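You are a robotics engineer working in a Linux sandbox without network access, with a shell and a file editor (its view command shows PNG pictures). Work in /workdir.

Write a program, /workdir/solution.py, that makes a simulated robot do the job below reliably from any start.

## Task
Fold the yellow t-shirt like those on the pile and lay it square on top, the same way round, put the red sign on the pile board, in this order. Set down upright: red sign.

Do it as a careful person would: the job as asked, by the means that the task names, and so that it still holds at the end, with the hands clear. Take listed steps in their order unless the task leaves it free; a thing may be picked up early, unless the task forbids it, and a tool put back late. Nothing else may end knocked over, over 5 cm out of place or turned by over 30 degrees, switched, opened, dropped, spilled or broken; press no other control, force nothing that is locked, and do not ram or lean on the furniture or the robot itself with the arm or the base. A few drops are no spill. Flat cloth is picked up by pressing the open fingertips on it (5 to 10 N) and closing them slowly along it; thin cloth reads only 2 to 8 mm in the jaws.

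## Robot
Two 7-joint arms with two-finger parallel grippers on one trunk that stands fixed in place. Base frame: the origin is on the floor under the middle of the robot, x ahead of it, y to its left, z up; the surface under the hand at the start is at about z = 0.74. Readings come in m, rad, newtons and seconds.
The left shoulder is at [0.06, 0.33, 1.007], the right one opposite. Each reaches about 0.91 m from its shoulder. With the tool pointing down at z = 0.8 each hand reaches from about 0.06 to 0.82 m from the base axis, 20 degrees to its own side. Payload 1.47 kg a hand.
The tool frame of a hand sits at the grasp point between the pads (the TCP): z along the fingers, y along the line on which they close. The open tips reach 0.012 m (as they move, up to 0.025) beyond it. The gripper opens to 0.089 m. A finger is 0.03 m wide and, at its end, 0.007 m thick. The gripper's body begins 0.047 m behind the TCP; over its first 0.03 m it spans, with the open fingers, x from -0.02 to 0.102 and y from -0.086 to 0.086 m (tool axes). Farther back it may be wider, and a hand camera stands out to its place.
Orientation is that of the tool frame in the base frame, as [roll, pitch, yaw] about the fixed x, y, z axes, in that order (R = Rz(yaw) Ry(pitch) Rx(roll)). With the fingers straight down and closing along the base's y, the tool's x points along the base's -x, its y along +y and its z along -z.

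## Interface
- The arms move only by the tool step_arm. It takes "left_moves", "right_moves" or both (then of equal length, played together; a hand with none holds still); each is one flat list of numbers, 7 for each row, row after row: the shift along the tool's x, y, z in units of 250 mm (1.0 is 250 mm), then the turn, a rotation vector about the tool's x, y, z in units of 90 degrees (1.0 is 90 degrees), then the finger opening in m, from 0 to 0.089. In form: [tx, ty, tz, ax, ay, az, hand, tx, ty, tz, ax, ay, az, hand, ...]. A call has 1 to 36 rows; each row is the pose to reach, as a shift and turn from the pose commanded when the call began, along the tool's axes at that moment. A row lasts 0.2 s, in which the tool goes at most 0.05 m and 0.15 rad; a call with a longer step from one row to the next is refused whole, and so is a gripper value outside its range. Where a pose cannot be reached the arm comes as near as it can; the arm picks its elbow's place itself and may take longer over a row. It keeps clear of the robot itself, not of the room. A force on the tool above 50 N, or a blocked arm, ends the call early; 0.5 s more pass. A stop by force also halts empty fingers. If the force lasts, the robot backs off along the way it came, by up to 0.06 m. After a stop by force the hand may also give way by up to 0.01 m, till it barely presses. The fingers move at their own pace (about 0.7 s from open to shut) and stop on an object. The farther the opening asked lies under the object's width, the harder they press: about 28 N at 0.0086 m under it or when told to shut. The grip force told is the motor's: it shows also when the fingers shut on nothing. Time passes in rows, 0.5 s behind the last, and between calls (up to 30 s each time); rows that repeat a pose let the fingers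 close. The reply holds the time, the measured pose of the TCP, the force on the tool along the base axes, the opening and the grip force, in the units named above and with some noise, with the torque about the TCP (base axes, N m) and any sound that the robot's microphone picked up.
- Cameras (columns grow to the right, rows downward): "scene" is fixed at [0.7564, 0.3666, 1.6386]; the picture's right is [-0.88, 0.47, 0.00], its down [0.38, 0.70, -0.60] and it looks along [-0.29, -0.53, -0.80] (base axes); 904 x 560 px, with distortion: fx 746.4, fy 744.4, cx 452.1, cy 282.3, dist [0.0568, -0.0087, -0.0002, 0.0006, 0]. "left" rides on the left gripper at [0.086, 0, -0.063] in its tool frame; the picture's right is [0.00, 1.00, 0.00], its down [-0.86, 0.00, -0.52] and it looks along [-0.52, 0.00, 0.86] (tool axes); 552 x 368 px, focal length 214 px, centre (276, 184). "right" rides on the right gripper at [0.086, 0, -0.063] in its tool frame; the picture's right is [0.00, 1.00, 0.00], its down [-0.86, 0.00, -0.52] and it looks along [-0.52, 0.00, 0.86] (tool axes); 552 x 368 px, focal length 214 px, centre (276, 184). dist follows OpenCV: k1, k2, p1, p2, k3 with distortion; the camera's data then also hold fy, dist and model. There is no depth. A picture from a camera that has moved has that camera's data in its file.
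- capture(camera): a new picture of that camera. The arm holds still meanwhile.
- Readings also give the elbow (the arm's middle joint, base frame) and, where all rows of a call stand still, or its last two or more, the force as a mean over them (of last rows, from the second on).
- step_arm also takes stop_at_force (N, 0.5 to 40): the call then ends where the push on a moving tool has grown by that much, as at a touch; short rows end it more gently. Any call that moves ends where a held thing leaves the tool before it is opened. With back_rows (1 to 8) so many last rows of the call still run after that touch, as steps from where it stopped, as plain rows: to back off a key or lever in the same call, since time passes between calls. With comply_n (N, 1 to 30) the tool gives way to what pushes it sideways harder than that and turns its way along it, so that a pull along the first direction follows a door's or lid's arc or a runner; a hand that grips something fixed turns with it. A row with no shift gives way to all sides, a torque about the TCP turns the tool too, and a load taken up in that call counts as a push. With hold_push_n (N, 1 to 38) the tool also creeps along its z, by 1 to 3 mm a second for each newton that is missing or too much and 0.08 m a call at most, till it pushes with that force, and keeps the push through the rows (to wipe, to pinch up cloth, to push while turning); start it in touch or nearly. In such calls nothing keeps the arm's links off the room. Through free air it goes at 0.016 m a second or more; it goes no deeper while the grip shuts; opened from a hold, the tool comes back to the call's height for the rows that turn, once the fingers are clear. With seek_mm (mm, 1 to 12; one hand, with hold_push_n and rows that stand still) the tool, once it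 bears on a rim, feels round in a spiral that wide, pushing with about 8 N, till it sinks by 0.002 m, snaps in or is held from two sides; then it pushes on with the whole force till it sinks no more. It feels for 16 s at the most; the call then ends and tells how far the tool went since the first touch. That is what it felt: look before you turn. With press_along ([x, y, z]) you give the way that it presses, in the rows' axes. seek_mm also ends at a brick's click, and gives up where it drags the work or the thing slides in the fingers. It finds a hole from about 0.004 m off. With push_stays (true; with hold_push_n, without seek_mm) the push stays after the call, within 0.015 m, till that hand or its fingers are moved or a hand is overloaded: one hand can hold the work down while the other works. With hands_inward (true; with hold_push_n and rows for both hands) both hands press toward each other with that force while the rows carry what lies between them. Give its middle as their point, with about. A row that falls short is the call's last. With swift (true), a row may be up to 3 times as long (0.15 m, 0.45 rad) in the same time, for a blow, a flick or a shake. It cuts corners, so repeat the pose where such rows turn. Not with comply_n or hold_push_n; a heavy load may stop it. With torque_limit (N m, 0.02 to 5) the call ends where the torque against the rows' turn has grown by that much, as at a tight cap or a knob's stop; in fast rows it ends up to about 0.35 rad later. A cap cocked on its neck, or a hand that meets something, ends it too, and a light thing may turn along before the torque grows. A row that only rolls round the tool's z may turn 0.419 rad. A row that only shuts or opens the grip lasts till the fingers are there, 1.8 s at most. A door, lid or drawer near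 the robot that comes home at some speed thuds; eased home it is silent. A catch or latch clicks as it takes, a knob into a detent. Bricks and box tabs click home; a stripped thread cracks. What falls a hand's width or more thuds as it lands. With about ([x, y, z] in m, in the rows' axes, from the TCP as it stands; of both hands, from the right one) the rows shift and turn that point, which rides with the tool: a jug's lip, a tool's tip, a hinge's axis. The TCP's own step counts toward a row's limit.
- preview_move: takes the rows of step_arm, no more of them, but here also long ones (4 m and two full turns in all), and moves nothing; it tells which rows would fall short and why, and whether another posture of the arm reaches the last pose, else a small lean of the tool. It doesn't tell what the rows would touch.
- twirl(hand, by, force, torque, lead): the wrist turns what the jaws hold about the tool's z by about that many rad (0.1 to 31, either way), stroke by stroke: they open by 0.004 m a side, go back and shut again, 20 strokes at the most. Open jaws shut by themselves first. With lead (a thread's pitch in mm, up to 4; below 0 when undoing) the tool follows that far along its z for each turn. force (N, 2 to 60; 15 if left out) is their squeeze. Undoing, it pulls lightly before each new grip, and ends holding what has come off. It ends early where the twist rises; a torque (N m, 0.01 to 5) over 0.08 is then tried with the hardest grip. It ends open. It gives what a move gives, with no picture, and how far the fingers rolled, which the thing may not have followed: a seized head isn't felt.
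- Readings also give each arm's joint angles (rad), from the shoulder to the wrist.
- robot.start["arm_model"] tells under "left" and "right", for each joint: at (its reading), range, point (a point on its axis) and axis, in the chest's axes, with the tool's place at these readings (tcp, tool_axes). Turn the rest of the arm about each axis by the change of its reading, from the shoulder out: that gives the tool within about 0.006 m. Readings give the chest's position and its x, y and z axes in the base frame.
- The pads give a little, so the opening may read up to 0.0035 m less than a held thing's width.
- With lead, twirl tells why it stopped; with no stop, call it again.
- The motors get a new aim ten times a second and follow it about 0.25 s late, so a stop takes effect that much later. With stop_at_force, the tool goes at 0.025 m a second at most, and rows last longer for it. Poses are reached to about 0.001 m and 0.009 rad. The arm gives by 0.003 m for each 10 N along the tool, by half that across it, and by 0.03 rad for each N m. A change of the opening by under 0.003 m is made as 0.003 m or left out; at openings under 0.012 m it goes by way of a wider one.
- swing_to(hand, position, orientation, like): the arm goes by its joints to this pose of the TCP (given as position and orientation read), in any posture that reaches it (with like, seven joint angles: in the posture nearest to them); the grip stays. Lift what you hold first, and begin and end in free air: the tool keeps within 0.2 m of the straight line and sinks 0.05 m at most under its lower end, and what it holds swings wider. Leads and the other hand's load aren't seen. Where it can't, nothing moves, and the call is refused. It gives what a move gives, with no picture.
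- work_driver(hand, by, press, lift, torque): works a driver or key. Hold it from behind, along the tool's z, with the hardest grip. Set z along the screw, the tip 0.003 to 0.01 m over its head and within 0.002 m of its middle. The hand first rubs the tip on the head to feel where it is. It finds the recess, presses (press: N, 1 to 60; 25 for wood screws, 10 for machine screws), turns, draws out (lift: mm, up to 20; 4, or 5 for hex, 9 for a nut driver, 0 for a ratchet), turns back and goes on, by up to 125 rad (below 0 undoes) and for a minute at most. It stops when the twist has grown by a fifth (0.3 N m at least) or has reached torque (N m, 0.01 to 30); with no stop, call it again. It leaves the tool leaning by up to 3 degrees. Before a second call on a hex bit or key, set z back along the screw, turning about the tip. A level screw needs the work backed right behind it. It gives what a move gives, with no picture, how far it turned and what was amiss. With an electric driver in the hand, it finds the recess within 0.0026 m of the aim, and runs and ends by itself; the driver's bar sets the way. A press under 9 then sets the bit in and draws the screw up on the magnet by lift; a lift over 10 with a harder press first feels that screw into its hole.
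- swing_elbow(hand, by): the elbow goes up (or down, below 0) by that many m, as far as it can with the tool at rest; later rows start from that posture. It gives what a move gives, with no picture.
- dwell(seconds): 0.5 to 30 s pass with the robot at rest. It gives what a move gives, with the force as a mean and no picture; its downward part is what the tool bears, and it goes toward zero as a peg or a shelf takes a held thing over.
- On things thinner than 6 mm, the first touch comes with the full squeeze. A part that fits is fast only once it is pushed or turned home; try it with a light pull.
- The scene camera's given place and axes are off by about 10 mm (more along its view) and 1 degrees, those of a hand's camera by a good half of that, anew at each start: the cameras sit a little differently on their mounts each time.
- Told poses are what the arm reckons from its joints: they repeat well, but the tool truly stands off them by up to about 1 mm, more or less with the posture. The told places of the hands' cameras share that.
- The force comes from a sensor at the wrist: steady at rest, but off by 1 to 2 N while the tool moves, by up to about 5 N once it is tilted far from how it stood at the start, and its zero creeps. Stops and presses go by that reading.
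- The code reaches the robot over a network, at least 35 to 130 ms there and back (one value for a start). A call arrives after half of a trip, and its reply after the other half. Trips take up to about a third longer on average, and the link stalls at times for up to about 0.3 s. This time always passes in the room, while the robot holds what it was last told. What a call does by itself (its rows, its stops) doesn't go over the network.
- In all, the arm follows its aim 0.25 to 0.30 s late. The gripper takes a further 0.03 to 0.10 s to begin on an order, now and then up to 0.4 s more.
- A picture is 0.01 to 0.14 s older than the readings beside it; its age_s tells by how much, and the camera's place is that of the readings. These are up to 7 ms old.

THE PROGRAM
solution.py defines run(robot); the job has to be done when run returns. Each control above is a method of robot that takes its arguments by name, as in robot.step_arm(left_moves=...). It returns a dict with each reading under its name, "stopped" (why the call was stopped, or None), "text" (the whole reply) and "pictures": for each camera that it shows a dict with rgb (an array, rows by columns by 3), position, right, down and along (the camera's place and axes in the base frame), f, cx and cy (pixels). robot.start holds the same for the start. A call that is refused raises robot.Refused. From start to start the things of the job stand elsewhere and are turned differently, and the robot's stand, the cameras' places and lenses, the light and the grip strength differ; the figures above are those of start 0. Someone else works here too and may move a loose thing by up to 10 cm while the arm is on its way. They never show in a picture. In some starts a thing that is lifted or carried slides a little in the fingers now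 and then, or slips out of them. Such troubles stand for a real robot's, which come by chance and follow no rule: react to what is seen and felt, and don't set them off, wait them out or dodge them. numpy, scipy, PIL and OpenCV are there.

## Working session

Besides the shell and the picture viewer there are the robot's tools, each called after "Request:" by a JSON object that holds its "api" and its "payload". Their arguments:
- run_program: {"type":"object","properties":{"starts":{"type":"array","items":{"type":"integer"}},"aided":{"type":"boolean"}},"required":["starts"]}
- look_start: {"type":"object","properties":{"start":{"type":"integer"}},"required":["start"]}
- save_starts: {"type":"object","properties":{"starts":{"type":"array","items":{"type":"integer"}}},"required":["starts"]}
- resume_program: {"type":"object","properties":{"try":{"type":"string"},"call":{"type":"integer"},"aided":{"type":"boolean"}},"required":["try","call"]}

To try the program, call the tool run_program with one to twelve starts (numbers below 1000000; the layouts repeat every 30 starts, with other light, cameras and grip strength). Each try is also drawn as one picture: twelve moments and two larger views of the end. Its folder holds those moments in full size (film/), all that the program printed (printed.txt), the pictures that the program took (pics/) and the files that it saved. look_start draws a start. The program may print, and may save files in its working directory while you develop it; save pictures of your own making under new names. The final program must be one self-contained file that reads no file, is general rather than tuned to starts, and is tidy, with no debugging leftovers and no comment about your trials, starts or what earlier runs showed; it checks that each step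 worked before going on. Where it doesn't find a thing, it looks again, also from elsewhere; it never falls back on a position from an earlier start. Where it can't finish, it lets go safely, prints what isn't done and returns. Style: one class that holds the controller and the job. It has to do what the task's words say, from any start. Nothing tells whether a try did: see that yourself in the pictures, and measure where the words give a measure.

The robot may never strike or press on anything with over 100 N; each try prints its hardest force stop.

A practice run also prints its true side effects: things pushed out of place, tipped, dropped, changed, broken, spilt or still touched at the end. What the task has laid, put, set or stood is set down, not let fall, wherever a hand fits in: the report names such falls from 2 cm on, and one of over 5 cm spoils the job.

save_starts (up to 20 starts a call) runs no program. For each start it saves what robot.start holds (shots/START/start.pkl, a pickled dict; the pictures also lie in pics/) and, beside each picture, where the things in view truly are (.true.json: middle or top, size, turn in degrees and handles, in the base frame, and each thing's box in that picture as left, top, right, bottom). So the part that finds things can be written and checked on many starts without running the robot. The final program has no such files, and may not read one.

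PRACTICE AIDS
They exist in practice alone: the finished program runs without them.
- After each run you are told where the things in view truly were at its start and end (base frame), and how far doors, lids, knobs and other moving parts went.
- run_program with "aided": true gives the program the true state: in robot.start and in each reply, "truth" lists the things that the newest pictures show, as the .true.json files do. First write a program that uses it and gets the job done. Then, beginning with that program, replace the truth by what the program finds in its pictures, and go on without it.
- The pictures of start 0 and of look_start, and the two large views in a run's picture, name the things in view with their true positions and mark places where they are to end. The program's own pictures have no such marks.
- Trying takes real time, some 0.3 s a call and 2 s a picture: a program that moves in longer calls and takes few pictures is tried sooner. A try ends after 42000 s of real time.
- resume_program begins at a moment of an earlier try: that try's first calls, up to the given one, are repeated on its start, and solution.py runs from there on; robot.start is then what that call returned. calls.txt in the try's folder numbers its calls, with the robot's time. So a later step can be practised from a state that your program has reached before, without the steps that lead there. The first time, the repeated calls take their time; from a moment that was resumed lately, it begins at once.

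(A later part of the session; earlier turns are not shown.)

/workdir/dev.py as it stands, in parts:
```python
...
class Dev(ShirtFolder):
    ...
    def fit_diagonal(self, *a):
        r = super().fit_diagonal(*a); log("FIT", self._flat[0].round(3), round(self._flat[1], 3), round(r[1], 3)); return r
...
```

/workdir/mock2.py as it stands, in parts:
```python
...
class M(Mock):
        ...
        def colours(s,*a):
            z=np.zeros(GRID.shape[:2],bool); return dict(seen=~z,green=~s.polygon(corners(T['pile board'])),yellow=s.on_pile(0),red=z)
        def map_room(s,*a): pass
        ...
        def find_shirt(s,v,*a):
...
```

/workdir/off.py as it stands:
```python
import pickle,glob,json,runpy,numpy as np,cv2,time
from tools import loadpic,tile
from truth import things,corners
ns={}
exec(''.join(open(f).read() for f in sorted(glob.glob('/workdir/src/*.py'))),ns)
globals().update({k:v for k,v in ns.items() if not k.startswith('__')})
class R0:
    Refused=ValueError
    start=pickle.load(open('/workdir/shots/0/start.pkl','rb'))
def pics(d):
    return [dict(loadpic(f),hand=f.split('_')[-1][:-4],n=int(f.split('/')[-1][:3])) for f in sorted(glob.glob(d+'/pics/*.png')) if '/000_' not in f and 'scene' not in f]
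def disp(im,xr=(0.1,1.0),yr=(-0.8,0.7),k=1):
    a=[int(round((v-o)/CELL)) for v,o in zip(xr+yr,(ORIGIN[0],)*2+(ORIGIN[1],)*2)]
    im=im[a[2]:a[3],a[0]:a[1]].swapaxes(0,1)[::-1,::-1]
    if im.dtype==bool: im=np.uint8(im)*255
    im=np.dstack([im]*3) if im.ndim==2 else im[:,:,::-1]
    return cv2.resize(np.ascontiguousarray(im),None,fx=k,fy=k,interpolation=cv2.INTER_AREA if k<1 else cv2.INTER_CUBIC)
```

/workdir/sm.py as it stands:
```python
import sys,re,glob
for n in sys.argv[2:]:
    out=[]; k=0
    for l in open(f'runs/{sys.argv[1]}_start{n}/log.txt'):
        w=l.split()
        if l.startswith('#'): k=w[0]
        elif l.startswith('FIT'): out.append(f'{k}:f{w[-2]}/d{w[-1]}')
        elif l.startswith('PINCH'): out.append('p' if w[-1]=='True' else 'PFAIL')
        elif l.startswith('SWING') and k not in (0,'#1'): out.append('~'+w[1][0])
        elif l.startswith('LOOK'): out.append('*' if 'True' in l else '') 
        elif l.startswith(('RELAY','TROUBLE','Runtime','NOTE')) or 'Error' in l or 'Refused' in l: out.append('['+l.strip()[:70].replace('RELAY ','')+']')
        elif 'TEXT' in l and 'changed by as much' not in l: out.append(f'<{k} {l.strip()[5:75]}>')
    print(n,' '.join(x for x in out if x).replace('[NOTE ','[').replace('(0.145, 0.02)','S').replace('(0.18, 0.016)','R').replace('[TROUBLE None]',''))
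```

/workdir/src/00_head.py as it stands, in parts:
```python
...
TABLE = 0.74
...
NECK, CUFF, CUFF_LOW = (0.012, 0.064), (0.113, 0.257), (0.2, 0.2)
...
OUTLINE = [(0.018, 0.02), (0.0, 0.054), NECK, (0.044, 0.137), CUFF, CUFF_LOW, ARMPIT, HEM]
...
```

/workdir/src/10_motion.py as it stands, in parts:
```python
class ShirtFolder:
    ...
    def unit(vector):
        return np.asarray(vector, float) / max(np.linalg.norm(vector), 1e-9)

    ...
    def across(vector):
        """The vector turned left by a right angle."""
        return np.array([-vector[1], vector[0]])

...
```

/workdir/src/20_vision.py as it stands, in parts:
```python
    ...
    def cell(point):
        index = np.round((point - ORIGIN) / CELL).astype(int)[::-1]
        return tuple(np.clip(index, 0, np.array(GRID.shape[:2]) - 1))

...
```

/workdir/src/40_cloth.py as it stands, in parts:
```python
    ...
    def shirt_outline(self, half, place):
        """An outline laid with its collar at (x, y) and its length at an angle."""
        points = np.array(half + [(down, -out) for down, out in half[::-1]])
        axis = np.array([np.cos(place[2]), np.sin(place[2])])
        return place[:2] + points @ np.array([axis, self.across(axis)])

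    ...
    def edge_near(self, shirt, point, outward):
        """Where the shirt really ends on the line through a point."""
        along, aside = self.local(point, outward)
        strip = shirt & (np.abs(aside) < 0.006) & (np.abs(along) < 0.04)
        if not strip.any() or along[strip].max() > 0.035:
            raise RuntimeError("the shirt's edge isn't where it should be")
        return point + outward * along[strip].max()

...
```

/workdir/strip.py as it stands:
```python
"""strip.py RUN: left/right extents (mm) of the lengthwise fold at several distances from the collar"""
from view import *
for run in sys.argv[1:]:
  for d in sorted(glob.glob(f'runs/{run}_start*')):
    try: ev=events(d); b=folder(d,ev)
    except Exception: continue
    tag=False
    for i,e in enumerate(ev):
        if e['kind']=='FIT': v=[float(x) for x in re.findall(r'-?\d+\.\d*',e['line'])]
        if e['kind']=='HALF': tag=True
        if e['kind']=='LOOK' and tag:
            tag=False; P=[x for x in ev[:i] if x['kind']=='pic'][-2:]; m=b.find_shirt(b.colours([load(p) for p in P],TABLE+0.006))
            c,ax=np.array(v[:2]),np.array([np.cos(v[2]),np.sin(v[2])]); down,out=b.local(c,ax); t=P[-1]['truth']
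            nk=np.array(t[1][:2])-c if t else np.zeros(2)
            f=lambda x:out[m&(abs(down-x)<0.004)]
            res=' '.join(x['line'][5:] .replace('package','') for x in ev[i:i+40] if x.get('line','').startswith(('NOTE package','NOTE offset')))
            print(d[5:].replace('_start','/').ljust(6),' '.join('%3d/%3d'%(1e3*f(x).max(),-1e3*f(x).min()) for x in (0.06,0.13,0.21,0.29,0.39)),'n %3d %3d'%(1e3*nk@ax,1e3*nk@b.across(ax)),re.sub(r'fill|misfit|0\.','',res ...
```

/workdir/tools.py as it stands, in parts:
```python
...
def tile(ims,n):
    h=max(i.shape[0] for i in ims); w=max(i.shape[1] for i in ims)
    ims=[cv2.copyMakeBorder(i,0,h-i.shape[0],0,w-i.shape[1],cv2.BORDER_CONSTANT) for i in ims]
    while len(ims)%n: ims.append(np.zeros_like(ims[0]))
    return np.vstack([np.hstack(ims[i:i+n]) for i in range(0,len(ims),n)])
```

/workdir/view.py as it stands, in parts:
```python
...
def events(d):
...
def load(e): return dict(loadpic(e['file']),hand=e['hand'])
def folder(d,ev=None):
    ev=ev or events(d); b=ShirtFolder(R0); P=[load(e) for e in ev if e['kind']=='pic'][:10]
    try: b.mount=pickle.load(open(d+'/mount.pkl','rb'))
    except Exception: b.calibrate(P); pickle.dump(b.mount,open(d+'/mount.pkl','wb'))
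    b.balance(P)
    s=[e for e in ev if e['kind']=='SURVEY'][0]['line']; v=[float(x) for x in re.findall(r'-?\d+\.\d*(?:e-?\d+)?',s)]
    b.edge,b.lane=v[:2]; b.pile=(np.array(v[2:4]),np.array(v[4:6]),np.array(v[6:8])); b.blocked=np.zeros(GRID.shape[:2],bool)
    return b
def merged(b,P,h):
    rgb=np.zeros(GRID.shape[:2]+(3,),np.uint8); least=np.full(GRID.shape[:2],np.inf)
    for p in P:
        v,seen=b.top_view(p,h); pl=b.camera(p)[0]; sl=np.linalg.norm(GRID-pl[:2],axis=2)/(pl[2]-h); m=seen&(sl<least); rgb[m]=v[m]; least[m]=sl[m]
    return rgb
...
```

Request:
{"api": "run_program", "payload": {"starts": [21,22,23,25,26,27,28,16,9,18,20,15], "aided": true}}

```text
start 21: the program ran to its end; ended at 496 s after 230 calls; force stops 0; side effects: none; picture: runs/013_start21/film.png
truly, at the start (base frame, m): yellow t-shirt middle [0.519, 0.082, 0.774], its own corners (two of the hem, then the upper outer ends) [[0.46, 0.076, 0.742], [0.501, 0.081, 0.741], [0.556, -0.016, 0.741], [0.473, 0.158, 0.741]], the middle of its top edge [0.612, 0.075, 0.741], 21% lying open; red sign middle [0.346, -0.239, 0.758], turned -84.0 degrees; pile board top [0.609, -0.329, 0.749], turned -96.0 degrees; pile board middle [0.609, -0.329, 0.744], turned -96.0 degrees; folded yellow t-shirt middle [0.656, -0.328, 0.78], turned -94.0 degrees; folded yellow t-shirt middle [0.65, -0.334, 0.759], turned -97.0 degrees
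truly, at the end (base frame, m): yellow t-shirt middle [0.651, -0.333, 0.806], its own corners (two of the hem, then the upper outer ends) [[0.736, -0.326, 0.797], [0.724, -0.384, 0.796], [0.696, -0.309, 0.813], [0.673, -0.362, 0.819]], the middle of its top edge [0.761, -0.342, 0.792], 28% lying open; red sign middle [0.481, -0.311, 0.767], turned -95.0 degrees; folded yellow t-shirt middle [0.655, -0.328, 0.78], turned -94.0 degrees; shirt basket middle [0.618, 0.444, 0.765], turned -79.0 degrees; pile board middle [0.609, -0.329, 0.744], turned -96.0 degrees; folded yellow t-shirt middle [0.65, -0.334, 0.759], turned -97.0 degrees

start 22: the program ran to its end; ended at 881 s after 322 calls; force stops 0; side effects: none; picture: runs/013_start22/film.png
truly, at the start (base frame, m): yellow t-shirt middle [0.519, 0.132, 0.774], its own corners (two of the hem, then the upper outer ends) [[0.46, 0.126, 0.742], [0.501, 0.131, 0.741], [0.556, 0.034, 0.741], [0.473, 0.208, 0.741]], the middle of its top edge [0.612, 0.125, 0.741], 21% lying open; red sign middle [0.347, -0.19, 0.758], turned -90.0 degrees; pile board top [0.578, -0.258, 0.749], turned -75.0 degrees; folded yellow t-shirt middle [0.621, -0.241, 0.78], turned -73.0 degrees; pile board middle [0.578, -0.258, 0.744], turned -75.0 degrees; folded yellow t-shirt middle [0.617, -0.248, 0.759], turned -76.0 degrees
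truly, at the end (base frame, m): yellow t-shirt middle [0.482, 0.091, 0.745], its own corners (two of the hem, then the upper outer ends) [[0.684, 0.198, 0.742], [0.681, -0.064, 0.741], [0.406, -0.114, 0.745], [0.384, 0.328, 0.756]], the middle of its top edge [0.323, 0.087, 0.764], 87% lying open; red sign middle [0.356, -0.418, 0.758], turned -90.0 degrees; pile board top [0.578, -0.258, 0.749], turned -75.0 degrees; folded yellow t-shirt middle [0.621, -0.241, 0.78], turned -73.0 degrees; pile board middle [0.578, -0.258, 0.744], turned -75.0 degrees; folded yellow t-shirt middle [0.617, -0.248, 0.759], turned -76.0 degrees; shirt basket middle [0.617, 0.426, 0.765], turned -80.0 degrees

start 23: the program ran to its end; ended at 472 s after 205 calls; force stops 0; side effects: none; picture: runs/013_start23/film.png
truly, at the start (base frame, m): yellow t-shirt middle [0.511, 0.078, 0.774], its own corners (two of the hem, then the upper outer ends) [[0.57, 0.084, 0.742], [0.529, 0.079, 0.741], [0.474, 0.176, 0.741], [0.557, 0.002, 0.741]], the middle of its top edge [0.418, 0.085, 0.741], 20% lying open; red sign middle [0.347, -0.248, 0.758], turned -91.0 degrees; pile board top [0.585, -0.296, 0.749], turned -84.0 degrees; folded yellow t-shirt middle [0.63, -0.286, 0.78], turned -82.0 degrees; pile board middle [0.585, -0.296, 0.744], turned -84.0 degrees; folded yellow t-shirt middle [0.625, -0.293, 0.759], turned -85.0 degrees
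truly, at the end (base frame, m): yellow t-shirt middle [0.627, -0.283, 0.806], its own corners (two of the hem, then the upper outer ends) [[0.711, -0.189, 0.795], [0.729, -0.347, 0.792], [0.671, -0.245, 0.804], [0.661, -0.285, 0.814]], the middle of its top edge [0.725, -0.276, 0.792], 28% lying open; red sign middle [0.456, -0.314, 0.767], turned -82.0 degrees; shirt basket middle [0.579, 0.46, 0.765], turned -82.0 degrees; folded yellow t-shirt middle [0.63, -0.286, 0.78], turned -82.0 degrees; pile board middle [0.585, -0.296, 0.744], turned -84.0 degrees; folded yellow t-shirt middle [0.625, -0.293, 0.759], turned -85.0 degrees

start 25: the program ran to its end; ended at 900 s after 339 calls; force stops 0; side effects: none; picture: runs/013_start25/film.png
truly, at the start (base frame, m): yellow t-shirt middle [0.511, 0.078, 0.774], its own corners (two of the hem, then the upper outer ends) [[0.57, 0.084, 0.742], [0.529, 0.079, 0.741], [0.474, 0.176, 0.741], [0.557, 0.002, 0.741]], the middle of its top edge [0.418, 0.085, 0.741], 20% lying open; red sign middle [0.347, -0.24, 0.758], turned -90.0 degrees; pile board top [0.591, -0.288, 0.749], turned -103.0 degrees; pile board middle [0.591, -0.288, 0.744], turned -103.0 degrees; folded yellow t-shirt middle [0.637, -0.294, 0.78], turned -102.0 degrees; folded yellow t-shirt middle [0.63, -0.299, 0.759], turned -105.0 degrees
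truly, at the end (base frame, m): yellow t-shirt middle [0.481, 0.015, 0.746], its own corners (two of the hem, then the upper outer ends) [[0.565, 0.028, 0.756], [0.404, 0.246, 0.756], [0.661, 0.159, 0.741], [0.384, -0.192, 0.767]], the middle of its top edge [0.597, -0.097, 0.742], 61% lying open; red sign middle [0.356, -0.479, 0.758], turned -90.0 degrees; pile board top [0.591, -0.288, 0.749], turned -103.0 degrees; folded yellow t-shirt middle [0.637, -0.294, 0.78], turned -102.0 degrees; pile board middle [0.591, -0.288, 0.744], turned -103.0 degrees; folded yellow t-shirt middle [0.63, -0.299, 0.759], turned -105.0 degrees; shirt basket middle [0.627, 0.348, 0.765], turned -98.0 degrees

start 26: the program ran to its end; ended at 367 s after 172 calls; force stops 0; side effects: none; picture: runs/013_start26/film.png
truly, at the start (base frame, m): yellow t-shirt middle [0.511, 0.078, 0.774], its own corners (two of the hem, then the upper outer ends) [[0.57, 0.084, 0.742], [0.529, 0.079, 0.741], [0.474, 0.176, 0.741], [0.557, 0.002, 0.741]], the middle of its top edge [0.418, 0.085, 0.741], 20% lying open; red sign middle [0.346, -0.245, 0.758], turned -92.0 degrees; pile board top [0.6, -0.299, 0.749], turned -102.0 degrees; pile board middle [0.6, -0.299, 0.744], turned -102.0 degrees; folded yellow t-shirt middle [0.646, -0.304, 0.78], turned -100.0 degrees; folded yellow t-shirt middle [0.64, -0.309, 0.759], turned -103.0 degrees
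truly, at the end (base frame, m): yellow t-shirt middle [0.634, -0.293, 0.806], its own corners (two of the hem, then the upper outer ends) [[0.719, -0.281, 0.797], [0.698, -0.356, 0.803], [0.688, -0.282, 0.8], [0.673, -0.343, 0.81]], the middle of its top edge [0.743, -0.314, 0.792], 29% lying open; red sign middle [0.467, -0.264, 0.767], turned -102.0 degrees; folded yellow t-shirt middle [0.643, -0.296, 0.78], turned -102.0 degrees; pile board middle [0.598, -0.29, 0.744], turned -103.0 degrees; folded yellow t-shirt middle [0.637, -0.301, 0.759], turned -105.0 degrees; shirt basket middle [0.667, 0.419, 0.765], turned -80.0 degrees

start 27: the program ran to its end; ended at 618 s after 256 calls; force stops 0; side effects: none; picture: runs/013_start27/film.png
truly, at the start (base frame, m): yellow t-shirt middle [0.519, 0.082, 0.774], its own corners (two of the hem, then the upper outer ends) [[0.46, 0.076, 0.742], [0.501, 0.081, 0.741], [0.556, -0.016, 0.741], [0.473, 0.158, 0.741]], the middle of its top edge [0.612, 0.075, 0.741], 21% lying open; red sign middle [0.347, -0.265, 0.758], turned -96.0 degrees; pile board top [0.581, -0.302, 0.749], turned -79.0 degrees; folded yellow t-shirt middle [0.625, -0.289, 0.78], turned -78.0 degrees; pile board middle [0.581, -0.302, 0.744], turned -79.0 degrees; folded yellow t-shirt middle [0.621, -0.296, 0.759], turned -81.0 degrees
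truly, at the end (base frame, m): yellow t-shirt middle [0.614, -0.294, 0.805], its own corners (two of the hem, then the upper outer ends) [[0.689, -0.262, 0.799], [0.713, -0.317, 0.808], [0.648, -0.249, 0.812], [0.66, -0.313, 0.806]], the middle of its top edge [0.719, -0.279, 0.792], 27% lying open; red sign middle [0.448, -0.33, 0.767], turned -78.0 degrees; folded yellow t-shirt middle [0.625, -0.289, 0.78], turned -78.0 degrees; pile board middle [0.581, -0.302, 0.744], turned -79.0 degrees; shirt basket middle [0.603, 0.456, 0.765], turned -93.0 degrees; folded yellow t-shirt middle [0.621, -0.296, 0.759], turned -81.0 degrees

start 28: the program ran to its end; ended at 497 s after 217 calls; force stops 0; side effects: none; picture: runs/013_start28/film.png
truly, at the start (base frame, m): yellow t-shirt middle [0.511, 0.078, 0.774], its own corners (two of the hem, then the upper outer ends) [[0.57, 0.084, 0.742], [0.529, 0.079, 0.741], [0.474, 0.176, 0.741], [0.557, 0.002, 0.741]], the middle of its top edge [0.418, 0.085, 0.741], 20% lying open; red sign middle [0.346, -0.204, 0.758], turned -100.0 degrees; pile board top [0.618, -0.315, 0.749], turned -93.0 degrees; pile board middle [0.618, -0.315, 0.744], turned -93.0 degrees; folded yellow t-shirt middle [0.665, -0.312, 0.78], turned -92.0 degrees; folded yellow t-shirt middle [0.659, -0.318, 0.759], turned -95.0 degrees
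truly, at the end (base frame, m): yellow t-shirt middle [0.652, -0.318, 0.805], its own corners (two of the hem, then the upper outer ends) [[0.743, -0.324, 0.8], [0.744, -0.346, 0.806], [0.702, -0.285, 0.812], [0.675, -0.35, 0.811]], the middle of its top edge [0.757, -0.309, 0.793], 27% lying open; red sign middle [0.485, -0.315, 0.767], turned -90.0 degrees; shirt basket middle [0.573, 0.464, 0.765], turned -102.0 degrees; folded yellow t-shirt middle [0.664, -0.312, 0.78], turned -92.0 degrees; pile board middle [0.618, -0.315, 0.744], turned -93.0 degrees; folded yellow t-shirt middle [0.659, -0.318, 0.759], turned -95.0 degrees

start 16: the program ran to its end; ended at 538 s after 223 calls; force stops 0; side effects: none; picture: runs/013_start16/film.png
truly, at the start (base frame, m): yellow t-shirt middle [0.511, 0.078, 0.774], its own corners (two of the hem, then the upper outer ends) [[0.57, 0.084, 0.742], [0.529, 0.079, 0.741], [0.474, 0.176, 0.741], [0.557, 0.002, 0.741]], the middle of its top edge [0.418, 0.085, 0.741], 20% lying open; red sign middle [0.347, -0.24, 0.758], turned -90.0 degrees; pile board top [0.587, -0.293, 0.749], turned -87.0 degrees; folded yellow t-shirt middle [0.633, -0.285, 0.78], turned -86.0 degrees; pile board middle [0.587, -0.293, 0.744], turned -87.0 degrees; folded yellow t-shirt middle [0.627, -0.291, 0.759], turned -88.0 degrees
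truly, at the end (base frame, m): yellow t-shirt middle [0.617, -0.279, 0.804], its own corners (two of the hem, then the upper outer ends) [[0.678, -0.221, 0.805], [0.686, -0.32, 0.807], [0.654, -0.24, 0.8], [0.651, -0.31, 0.812]], the middle of its top edge [0.733, -0.263, 0.792], 29% lying open; red sign middle [0.452, -0.299, 0.767], turned -85.0 degrees; folded yellow t-shirt middle [0.632, -0.285, 0.78], turned -86.0 degrees; pile board middle [0.587, -0.293, 0.744], turned -87.0 degrees; folded yellow t-shirt middle [0.627, -0.291, 0.759], turned -88.0 degrees; shirt basket middle [0.688, 0.449, 0.765], turned -104.0 degrees

start 9: the program ran to its end; ended at 321 s after 155 calls; force stops 0; side effects: none; picture: runs/013_start9/film.png
truly, at the start (base frame, m): yellow t-shirt middle [0.519, 0.082, 0.774], its own corners (two of the hem, then the upper outer ends) [[0.46, 0.076, 0.742], [0.501, 0.081, 0.741], [0.556, -0.016, 0.741], [0.473, 0.158, 0.741]], the middle of its top edge [0.612, 0.075, 0.741], 21% lying open; red sign middle [0.348, -0.274, 0.758], turned -78.0 degrees; pile board top [0.598, -0.327, 0.749], turned -85.0 degrees; shirt basket middle [0.669, 0.378, 0.765], turned -87.0 degrees; folded yellow t-shirt middle [0.644, -0.318, 0.78], turned -84.0 degrees; pile board middle [0.598, -0.327, 0.744], turned -85.0 degrees; folded yellow t-shirt middle [0.639, -0.324, 0.759], turned -87.0 degrees
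truly, at the end (base frame, m): yellow t-shirt middle [0.648, -0.324, 0.805], its own corners (two of the hem, then the upper outer ends) [[0.734, -0.318, 0.799], [0.731, -0.346, 0.798], [0.68, -0.284, 0.809], [0.69, -0.352, 0.822]], the middle of its top edge [0.752, -0.317, 0.792], 26% lying open; red sign middle [0.47, -0.34, 0.767], turned -84.0 degrees; folded yellow t-shirt middle [0.643, -0.318, 0.78], turned -84.0 degrees; pile board middle [0.598, -0.327, 0.744], turned -85.0 degrees; folded yellow t-shirt middle [0.639, -0.324, 0.759], turned -87.0 degrees; shirt basket middle [0.669, 0.378, 0.765], turned -87.0 degrees

start 18: the program ran to its end; ended at 705 s after 294 calls; force stops 0; side effects: none; picture: runs/013_start18/film.png
truly, at the start (base frame, m): yellow t-shirt middle [0.511, 0.078, 0.774], its own corners (two of the hem, then the upper outer ends) [[0.57, 0.084, 0.742], [0.529, 0.079, 0.741], [0.474, 0.176, 0.741], [0.557, 0.002, 0.741]], the middle of its top edge [0.418, 0.085, 0.741], 20% lying open; red sign middle [0.347, -0.24, 0.758], turned -90.0 degrees; pile board top [0.582, -0.327, 0.749], turned -71.0 degrees; folded yellow t-shirt middle [0.624, -0.308, 0.78], turned -70.0 degrees; pile board middle [0.582, -0.327, 0.744], turned -71.0 degrees; folded yellow t-shirt middle [0.62, -0.315, 0.759], turned -72.0 degrees; shirt basket middle [0.549, 0.364, 0.765], turned -71.0 degrees
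truly, at the end (base frame, m): yellow t-shirt middle [0.613, -0.321, 0.805], its own corners (two of the hem, then the upper outer ends) [[0.639, -0.281, 0.798], [0.689, -0.392, 0.768], [0.642, -0.302, 0.799], [0.648, -0.249, 0.791]], the middle of its top edge [0.737, -0.275, 0.788], 33% lying open; red sign middle [0.446, -0.355, 0.767], turned -69.0 degrees; shirt basket middle [0.549, 0.364, 0.765], turned -71.0 degrees; folded yellow t-shirt middle [0.623, -0.308, 0.78], turned -70.0 degrees; pile board middle [0.582, -0.327, 0.744], turned -71.0 degrees; folded yellow t-shirt middle [0.62, -0.315, 0.759], turned -72.0 degrees

start 20: the program ran to its end; ended at 1154 s after 426 calls; force stops 0; side effects: none; picture: runs/013_start20/film.png
truly, at the start (base frame, m): yellow t-shirt middle [0.569, 0.082, 0.774], its own corners (two of the hem, then the upper outer ends) [[0.51, 0.076, 0.742], [0.551, 0.081, 0.741], [0.606, -0.016, 0.741], [0.523, 0.158, 0.741]], the middle of its top edge [0.662, 0.075, 0.741], 21% lying open; red sign middle [0.397, -0.24, 0.758], turned -90.0 degrees; pile board top [0.615, -0.328, 0.749], turned -82.0 degrees; folded yellow t-shirt middle [0.66, -0.317, 0.78], turned -81.0 degrees; pile board middle [0.615, -0.328, 0.744], turned -82.0 degrees; folded yellow t-shirt middle [0.656, -0.324, 0.759], turned -84.0 degrees
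truly, at the end (base frame, m): yellow t-shirt middle [0.543, 0.158, 0.746], its own corners (two of the hem, then the upper outer ends) [[0.738, 0.278, 0.746], [0.74, 0.008, 0.742], [0.441, -0.071, 0.743], [0.467, 0.393, 0.753]], the middle of its top edge [0.36, 0.169, 0.742], 87% lying open; red sign middle [0.395, -0.468, 0.758], turned -90.0 degrees; pile board top [0.615, -0.328, 0.749], turned -82.0 degrees; shirt basket middle [0.689, 0.417, 0.765], turned -96.0 degrees; folded yellow t-shirt middle [0.66, -0.317, 0.78], turned -81.0 degrees; pile board middle [0.615, -0.328, 0.744], turned -82.0 degrees; folded yellow t-shirt middle [0.656, -0.324, 0.759], turned -84.0 degrees

start 15: the program ran to its end; ended at 331 s after 155 calls; force stops 0; side effects: none; picture: runs/013_start15/film.png
truly, at the start (base frame, m): yellow t-shirt middle [0.519, 0.082, 0.774], its own corners (two of the hem, then the upper outer ends) [[0.46, 0.076, 0.742], [0.501, 0.081, 0.741], [0.556, -0.016, 0.741], [0.473, 0.158, 0.741]], the middle of its top edge [0.612, 0.075, 0.741], 21% lying open; red sign middle [0.347, -0.24, 0.758], turned -90.0 degrees; pile board top [0.604, -0.286, 0.749], turned -86.0 degrees; pile board middle [0.604, -0.286, 0.744], turned -86.0 degrees; folded yellow t-shirt middle [0.65, -0.278, 0.78], turned -85.0 degrees; folded yellow t-shirt middle [0.645, -0.284, 0.759], turned -87.0 degrees
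truly, at the end (base frame, m): yellow t-shirt middle [0.637, -0.275, 0.806], its own corners (two of the hem, then the upper outer ends) [[0.731, -0.273, 0.795], [0.73, -0.314, 0.799], [0.66, -0.23, 0.806], [0.637, -0.295, 0.809]], the middle of its top edge [0.745, -0.252, 0.793], 26% lying open; red sign middle [0.471, -0.288, 0.767], turned -84.0 degrees; folded yellow t-shirt middle [0.649, -0.278, 0.78], turned -84.0 degrees; pile board middle [0.604, -0.286, 0.744], turned -86.0 degrees; folded yellow t-shirt middle [0.645, -0.284, 0.759], turned -87.0 degrees; shirt basket middle [0.704, 0.479, 0.765], turned -89.0 degrees
```

```bash
cd /workdir && python sm.py 013 21 22 23 25 26 27 28 16 9 18 20 15; python piles.py 013; python strip.py 013 | head -40
```

```text
21 #41:f3.837/d1.0 p p p #64:f0.872/d0.298 p p #79:f1.095/d0.182 p p ~l p #104:f0.672/d0.057 [S] ~r p #116:f0.063/d0.247 [R] p #126:f0.045/d0.239 [R] p #136:f0.032/d0.242 p p p p p [package [0.201 0.186] fill 0.92 misfit 0.022] p [offset 0.013] ~l <#214 stopped in row 11 (right hand): the held thing left the tool; the comm> [Done.]
22 #33:f3.699/d2.0 p p p #56:f0.711/d0.28 p p #71:f0.919/d1.241 p <#75 stopped in row 4 (left hand): the held thing left the tool; the comman> [TROUBLE the load slipped or the arm was stopped] #80:f0.878/d0.237 p p ~l p #105:f0.577/d0.029 [S] [TROUBLE there is no room for the fingers] #110:f0.578/d0.031 [S] [TROUBLE there is no room for the fingers] #115:f0.58/d0.034 p p #131:f0.255/d0.195 ~r p p #149:f0.59/d0.036 [S] [TROUBLE there is no room for the fingers] ~l #156:f0.588/d0.037 [S] [TROUBLE there is no room for the fingers] #161:f0.587/d0.036 p p #177:f0.364/d0.177 ~l p p #195:f0.605/d0.039 [S] [TROUBLE there is no room for the fingers] #200:f0.601/d0.036 [S] [TROUBLE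 there is no room for the fingers] #205:f0.603/d0.038 p p #221:f0.261/d0.192 ~l p p #239:f0.637/d0.042 [S] [TROUBLE there is no room for the fingers] #244:f0.635/d0.042 [S] [TROUBLE there is no room for the fingers] #249:f0.641/d0.048 p p #265:f0.352/d0.188 ~l p p #283:f0.495/d0.035 [S] [TROUBLE there is no room for the fingers] #288:f0.496/d0.033 [S] [TROUBLE there is no room for the fingers] #293:f0.499/d0.035 p p #309:f0.676/d0.029 [S] ~l p [Starting over: the shirt couldn't be spread] [TROUBLE the shirt couldn't be spread] [Stopped: the shirt couldn't be folded] [Not done: the shirt isn't folded neatly on the pile; the sign isn]
23 <#27 stopped in row 16 (right hand): the held thing left the tool; the comm> #43:f3.802/d1.108 p p p #65:f0.711/d0.283 p p #81:f0.4/d0.189 ~l p p #99:f0.656/d0.03 [S] p #109:f0.06/d0.242 [R] p #119:f0.024/d0.232 p p p p PFAIL p [package [0.198 0.178] fill 0.89 misfit 0.025] p [offset 0.016] [Not done: the shirt isn't folded neatly on the pile]
25 #33:f3.8/d1.11 p p p #55:f0.854/d0.262 p p * #70:f0.431/d0.056 [S] [TROUBLE there is no room for the fingers] * #75:f0.43/d0.056 [S] [TROUBLE the shirt's edge isn't where it should be] * #80:f0.428/d0.056 ~l p p #98:f0.429/d0.028 [S] [TROUBLE there is no room for the fingers] #103:f0.428/d0.028 [S] [TROUBLE there is no room for the fingers] #108:f0.427/d0.028 p p * #124:f0.487/d0.239 ~l p p #142:f0.545/d0.039 [S] [TROUBLE there is no room for the fingers] #147:f0.547/d0.055 [S] [TROUBLE there is no room for the fingers] #152:f0.549/d0.038 p p #168:f1.719/d0.138 ~l p p p #193:f0.803/d0.049 [S] ~r p * #205:f0.23/d0.264 p p #220:f1.391/d0.139 ~l p p p #245:f0.724/d0.225 p p #261:f1.128/d0.077 [S] ~l p #273:f0.322/d0.15 p p * #289:f0.493/d0.033 [S] [TROUBLE there is no room for the fingers] * #294:f0.496/d0.033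 [S] [TROUBLE there is no room for the fingers] * #299:f0.493/d0.034 p p * #315:f0.643/d0.228 ~l p p #333:f0.603/d0.04 [S] [TROUBLE there is no room for the fingers] [Starting over: the shirt couldn't be spread] [TROUBLE the shirt couldn't be spread] [Stopped: the shirt couldn't be folded] [Not done: the shirt isn't folded neatly on the pile; the sign isn]
26 #33:f3.872/d1.119 p p p #55:f0.46/d0.254 p p * #70:f0.425/d0.052 [S] ~l p #82:f0.059/d0.235 [R] p #92:f0.028/d0.238 p p p p p [package [0.207 0.181] fill 0.89 misfit 0.020] p [offset 0.013] [Done.]
27 #33:f3.806/d1.0 p p [TROUBLE the hands would meet] #53:f3.402/d1.014 p p p #76:f0.86/d0.099 [S] [TROUBLE the shirt's edge isn't where it should be] #81:f0.863/d0.098 [S] [TROUBLE the shirt's edge isn't where it should be] #86:f0.863/d0.094 p p ~l p #111:f0.631/d0.037 [S] [TROUBLE there is no room for the fingers] ~r #118:f0.63/d0.036 [S] [TROUBLE there is no room for the fingers] #123:f0.631/d0.037 p p #139:f0.679/d0.322 p p #155:f0.71/d0.051 [S] ~l p #167:f0.083/d0.236 [R] p #177:f0.032/d0.22 p p p p p [package [0.216 0.178] fill 0.89 misfit 0.019] p [offset 0.008] [Done.]
28 <#27 stopped in row 9 (right hand): the held thing left the tool; the comma> #43:f3.796/d1.113 p p p #66:f1.196/d0.568 p p ~l p #91:f0.755/d0.051 [S] p * #101:f0.214/d0.239 p p * #117:f0.566/d0.029 [S] p #127:f0.061/d0.248 [R] p #137:f0.028/d0.219 p p p p p [package [0.215 0.181] fill 0.92 misfit 0.015] p [offset 0.010] [Done.]
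16 #37:f3.928/d2.13 p p p #59:f0.987/d0.173 p p ~l p #84:f1.103/d1.202 p p p #106:f0.645/d0.193 ~r p p * #124:f0.568/d0.042 [S] p #134:f0.068/d0.258 [R] p #144:f0.039/d0.24 p p p p p [package [0.207 0.181] fill 0.90 misfit 0.018] p [offset 0.016] [Not done: the shirt isn't folded neatly on the pile]
9 #33:f3.76/d2.152 p p p #56:f0.762/d0.061 [S] p #66:f0.072/d0.256 [R] p #76:f0.033/d0.227 p p p p p [package [0.215 0.183] fill 0.87 misfit 0.025] p [offset 0.015] [Done.]
18 #33:f3.826/d1.0 p p p #56:f0.854/d0.209 p p ~l p * #81:f0.215/d0.186 ~r p p * #99:f0.584/d0.22 p p #115:f0.862/d0.225 ~l p p #133:f0.478/d0.161 p p #149:f0.498/d0.039 [S] [TROUBLE there is no room for the fingers] ~l #156:f0.499/d0.042 [S] [TROUBLE there is no room for the fingers] #161:f0.501/d0.039 p p * #177:f0.073/d0.21 ~l p p * #195:f0.662/d0.05 [S] p #205:f0.049/d0.234 [R] p #215:f0.034/d0.238 p p p p p [package [0.224 0.203] fill 0.83 misfit 0.034] p [offset 0.023] [Not done: the shirt isn't folded neatly on the pile]
20 #33:f3.771/d2.0 p p p #56:f0.829/d0.389 p p #71:f0.976/d1.278 p p ~l p #95:f1.131/d0.168 p p p #117:f0.743/d1.245 ~r p p #135:f0.479/d0.038 [S] p * #145:f0.067/d0.235 p p * #161:f0.985/d0.106 ~l p p p * #186:f0.837/d0.11 p p p #209:f1.563/d0.346 ~r p p p #234:f1.021/d1.0 p ~r p [TROUBLE the shirt doesn't lie free on the table] #256:f4.868/d0.403 p p ~l p #281:f0.465/d0.2 p p * #297:f0.512/d0.061 [S] p #307:f0.105/d0.242 [R] p #317:f0.062/d0.242 [R] p #327:f0.062/d0.246 [R] p #337:f0.067/d0.232 ~r p p * #355:f0.493/d0.069 [S] ~l p #367:f0.108/d0.26 [R] p #377:f0.059/d0.241 [R] p #387:f0.071/d0.253 [R] p #397:f0.071/d0.257 p p * #413:f0.427/d0.064 [S] p [Starting over: the shirt couldn't be spread] [TROUBLE the shirt couldn't be spread] ~r [Stopped: the shirt couldn't be folded] [Not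 done: the shirt isn't folded neatly on the pile; the sign isn]
15 #33:f3.849/d2.0 p p p #56:f0.75/d0.059 [S] p #66:f0.049/d0.254 [R] p #76:f0.025/d0.223 p p p p p [package [0.212 0.168] fill 0.91 misfit 0.019] p [offset 0.014] [Done.]
013_start15 star 10 13 past far 1 near 2 left 3 right -6 neck (100 16) hem (84 -3) (79 -43) top 0.829
013_start16 star 13 1 past far 5 near 9 left 16 right -4 neck (104 10) hem (53 57) (52 -41) top 0.828
013_start18 star 26 0 past far 18 near 12 left 2 right 22 neck (118 -10) hem (25 18) (32 -102) top 0.828
013_start21 star 17 -2 past far 8 near 1 left 5 right 2 neck (108 -6) hem (82 7) (74 -51) top 0.831
013_start23 star 17 -7 past far 2 near -1 left 15 right 6 neck (98 -1) hem (96 86) (91 -71) top 0.83
013_start26 star 19 9 past far 9 near 7 left 6 right 5 neck (101 4) hem (71 31) (65 -46) top 0.827
013_start27 star 5 -2 past far 3 near 7 left 0 right 6 neck (96 -11) hem (70 11) (82 -46) top 0.826
013_start28 star 2 -5 past far -1 near 1 left 4 right 9 neck (95 3) hem (81 -11) (82 -33) top 0.827
013_start9 star 20 -5 past far 10 near -4 left -3 right 7 neck (109 -12) hem (91 -11) (86 -39) top 0.83
013/15  77/ 85  73/ 86  74/ 88  70/ 79  73/ 66 n  23   0  [212 168]  91  019 offset 014
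013/16  87/ 91  84/ 87  81/ 82  74/ 63  71/ 48 n  30   0  [207 181]  90  018 offset 016
013/18  97/ 78  91/ 88  84/ 97  78/ 83  75/ 60 n  18  -6  [224 203]  83  034 offset 023
013/21 105/ 76  96/ 78  88/ 75  76/ 71  72/ 62 n  21  12  [201 186]  92  022 offset 013
013/23  82/ 87  79/ 89  74/ 85  80/ 78  90/ 61 n  28  -1  [198 178]  89  025 offset 016
013/26  70/ 89  79/ 87  85/ 82  76/ 74  71/ 57 n  21   0  [207 181]  89  020 offset 013
013/27  86/ 79  83/ 80  79/ 77  74/ 70  80/ 53 n  26   0  [216 178]  89  019 offset 008
013/28  89/ 84  86/ 87  80/ 85  75/ 74  77/ 55 n  24   1  [215 181]  92  015 offset 010
013/9  110/ 69  89/ 70  83/ 68  76/ 65  63/ 64 n  15  17  [215 183]  87  025 offset 015
```

View /workdir/v/a.png

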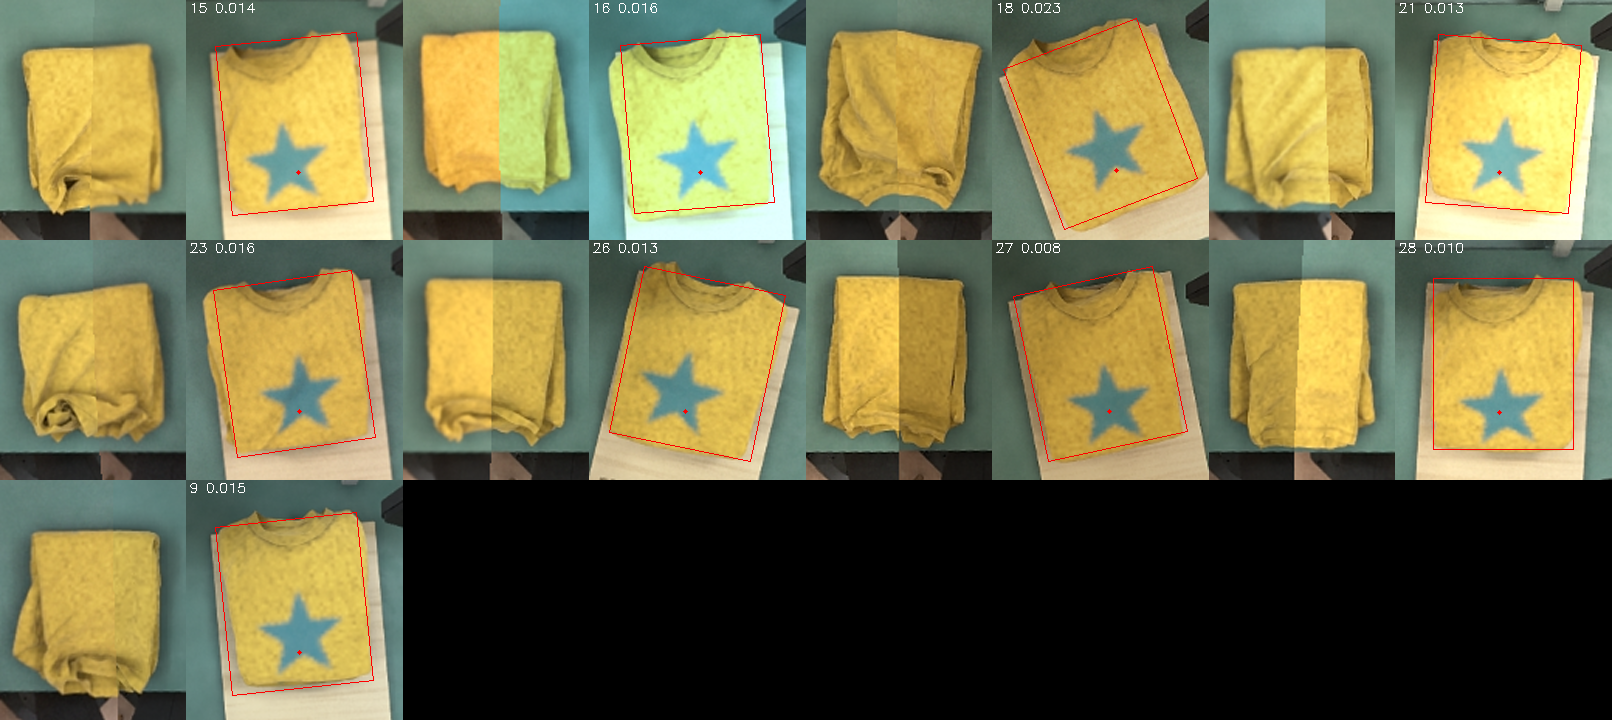

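```bash
cd /workdir && cat view.py
```

```text
"""view.py looks RUN N.. | scene RUN N.. : contact sheets of a run"""
from off import *
import sys,re,ast
def events(d):
    files=[f for f in sorted(glob.glob(d+'/pics/*.png')) if '/000_' not in f]; ev=[]; k=0
    for l in open(d+'/log.txt'):
        m=re.match(r'#(\d+) pic (\w+) ?(.*)',l)
        if m and k<len(files):
            t=None
            if m[3]:
                try: t=ast.literal_eval(m[3][:m[3].index(')')+1])
                except Exception: pass
            ev.append(dict(kind='pic',n=int(m[1]),hand=m[2],file=files[k],truth=t)); k+=1
        elif not l.startswith(('#',' ')): ev.append(dict(kind=l.split()[0] if l.split() else '',line=l.strip()))
    return ev
def load(e): return dict(loadpic(e['file']),hand=e['hand'])
def folder(d,ev=None):
    ev=ev or events(d); b=ShirtFolder(R0); P=[load(e) for e in ev if e['kind']=='pic'][:10]
    try: b.mount=pickle.load(open(d+'/mount.pkl','rb'))
    except Exception: b.calibrate(P); pickle.dump(b.mount,open(d+'/mount.pkl','wb'))
    b.balance(P)
    s=[e for e in ev if e['kind']=='SURVEY'][0]['line']; v=[float(x) for x in re.findall(r'-?\d+\.\d*(?:e-?\d+)?',s)]
    b.edge,b.lane=v[:2]; b.pile=(np.array(v[2:4]),np.array(v[4:6]),np.array(v[6:8])); b.blocked=np.zeros(GRID.shape[:2],bool)
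    return b
def merged(b,P,h):
    rgb=np.zeros(GRID.shape[:2]+(3,),np.uint8); least=np.full(GRID.shape[:2],np.inf)
    for p in P:
        v,seen=b.top_view(p,h); pl=b.camera(p)[0]; sl=np.linalg.norm(GRID-pl[:2],axis=2)/(pl[2]-h); m=seen&(sl<least); rgb[m]=v[m]; least[m]=sl[m]
    return rgb
def looks(ev):
    out=[]
    for i,e in enumerate(ev):
        if e['kind']=='LOOK':
            P=[x for x in ev[:i] if x['kind']=='pic'][-2:]; out.append((P,e['line']))
    return out
def sheet(b,P,label,k=0.8,h=TABLE+0.004,hy=0.3):
    lane=b.lane if abs(b.lane-0.07)<0.08 else 0.1
    xr=(b.edge-0.04,b.edge+0.52); yr=(lane-hy,lane+hy)
    im=disp(merged(b,[load(p) for p in P],h),xr,yr,k)
    t=P[-1]['truth']
    if t:
        for j,p in enumerate(t[0]+[t[1]]):
            cv2.putText(im,['h0','h1','c0','c1','n'][j],(int((yr[1]-p[1])/CELL*k)-6,int((xr[1]-p[0])/CELL*k)+4),0,0.4,(255,0,0),1)
    cv2.putText(im,label,(3,12),0,0.45,(255,255,255),1); return im
if __name__=='__main__':
    mode,run=sys.argv[1:3]; ims=[]; cols=6
    for a in sys.argv[3:]:
        if a.startswith('k='): K=float(a[2:]); continue
        if a.startswith('c='): cols=int(a[2:]); continue
        n,_,sel=a.partition(':'); d=f'runs/{run}_start{n}'; ev=events(d); lo,hi=[int(x) for x in sel.split('-')] if sel else (0,9999)
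        if mode=='looks':
            b=folder(d,ev)
            ims+=[sheet(b,P,f"{n} #{P[0]['n']}",globals().get('K',0.8)) for P,l in looks(ev) if lo<=P[0]['n']<=hi]
        else:
            for e in ev:
                if e['kind']=='pic' and lo<=e['n']<=hi and (e['hand']=='scene' or mode=='all'):
                    im=cv2.imread(e['file']); im=im[:,130:780] if e['hand']=='scene' else im
                    im=cv2.resize(im,None,fx=globals().get('K',0.5),fy=globals().get('K',0.5),interpolation=cv2.INTER_AREA)
                    cv2.putText(im,f"{n} #{e['n']}",(3,12),0,0.45,(0,0,255),1); ims.append(im)
    cv2.imwrite('v/a.png',tile(ims,cols))
def after(ev,kind):
    """the looks that follow events of a kind"""
    out=[]; tag=None
    for i,e in enumerate(ev):
        if e['kind']==kind: tag=e['line']
        if e['kind']=='LOOK' and tag: out.append(([x for x in ev[:i] if x['kind']=='pic'][-2:],tag)); tag=None
    return out
```

```bash
cd /workdir && cat > a.py <<'E'
from view import *
# room map and shoulder spots at the looks that ended in "no room"
ims=[]
for n in (22,25,27,18):
    d=f'runs/013_start{n}'; ev=events(d); b=folder(d,ev)
    P=[load(e) for e in ev if e['kind']=='pic'][:10]
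    b.map_room(b.colours(P,TABLE)); k=0
    for i,e in enumerate(ev):
        if e['kind']=='LOOK':
            Q=[x for x in ev[:i] if x['kind']=='pic'][-2:]
            view=b.colours([load(q) for q in Q],TABLE+0.004); shirt=b.find_shirt(view); b.map_room(view)
            nxt=[x.get('line','') for x in ev[i+1:i+4]]
            if any('no room' in x for x in nxt):
                k+=1
                if k%2==0 or k>5: continue
                place,fl=b.fit_diagonal(shirt,b.edge+0.06)
                rgb=merged(b,[load(q) for q in Q],TABLE+0.004); rgb[(b.room<0)]=rgb[(b.room<0)]*0.6+np.array([100,0,0])
                seam = b.unit(np.subtract(OUTLINE[3], NECK)); top = CUFF + b.unit(np.subtract(OUTLINE[3], CUFF)) * (CUFF[1] - 0.145) / 0.867
                pts=b.shirt_outline([top, top + b.across(seam)], place)
                for p,o in ((pts[0], pts[1] - pts[0]), (pts[3], pts[2] - pts[3])):
                    q=b.edge_near(shirt,p,o)
                    for s in (-0.02,0.015): cv2.circle(rgb,tuple(int(v) for v in b.cell(q+s*o)[::-1]),2,(0,0,255),-1)
                im=disp(rgb,(b.edge-.04,b.edge+.52),(b.lane-.33,b.lane+.33),1.15); cv2.putText(im,f"{n} #{Q[0]['n']} lane {b.lane:.3f}",(3,12),0,0.45,(255,255,255),1); ims.append(im)
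cv2.imwrite('v/a.png',tile(ims,4))
E
python a.py
```

```text
(no output)
```

View /workdir/v/a.png

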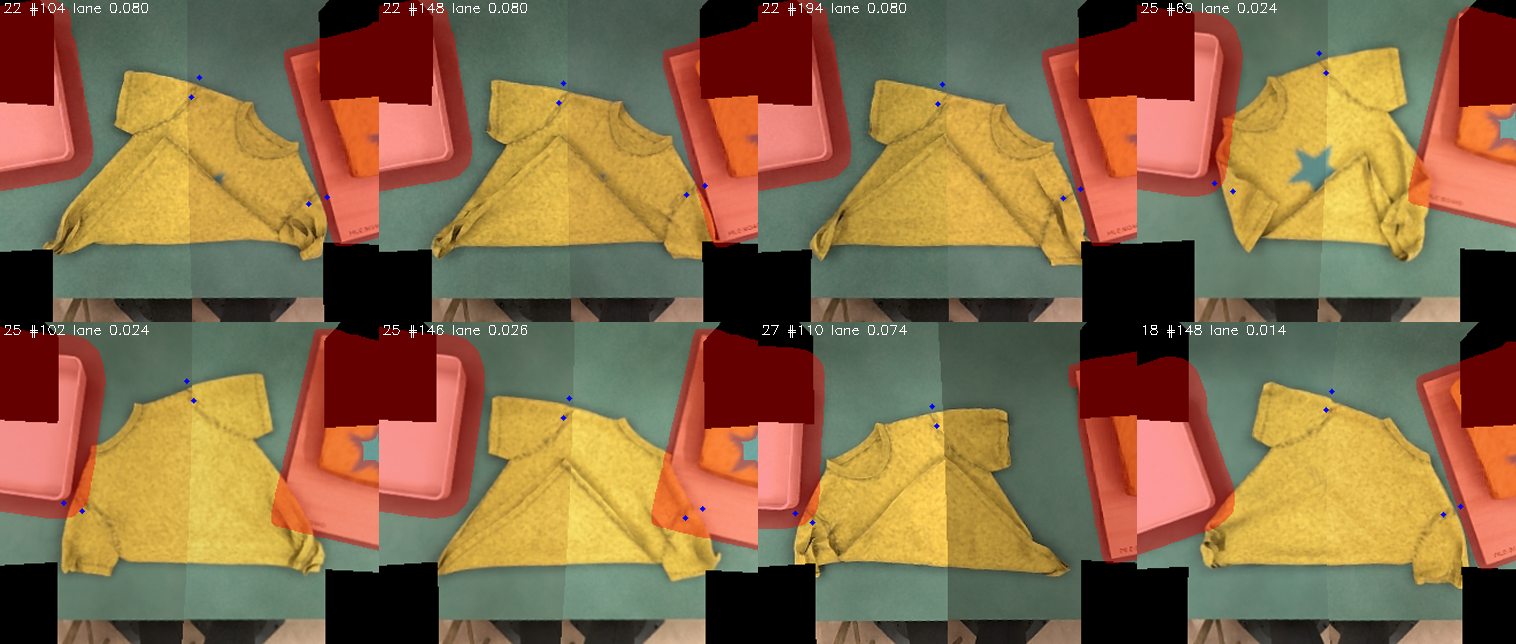

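```bash
cd /workdir && python view.py looks 013 c=7 k=0.75 20
```

```text
(no output)
```

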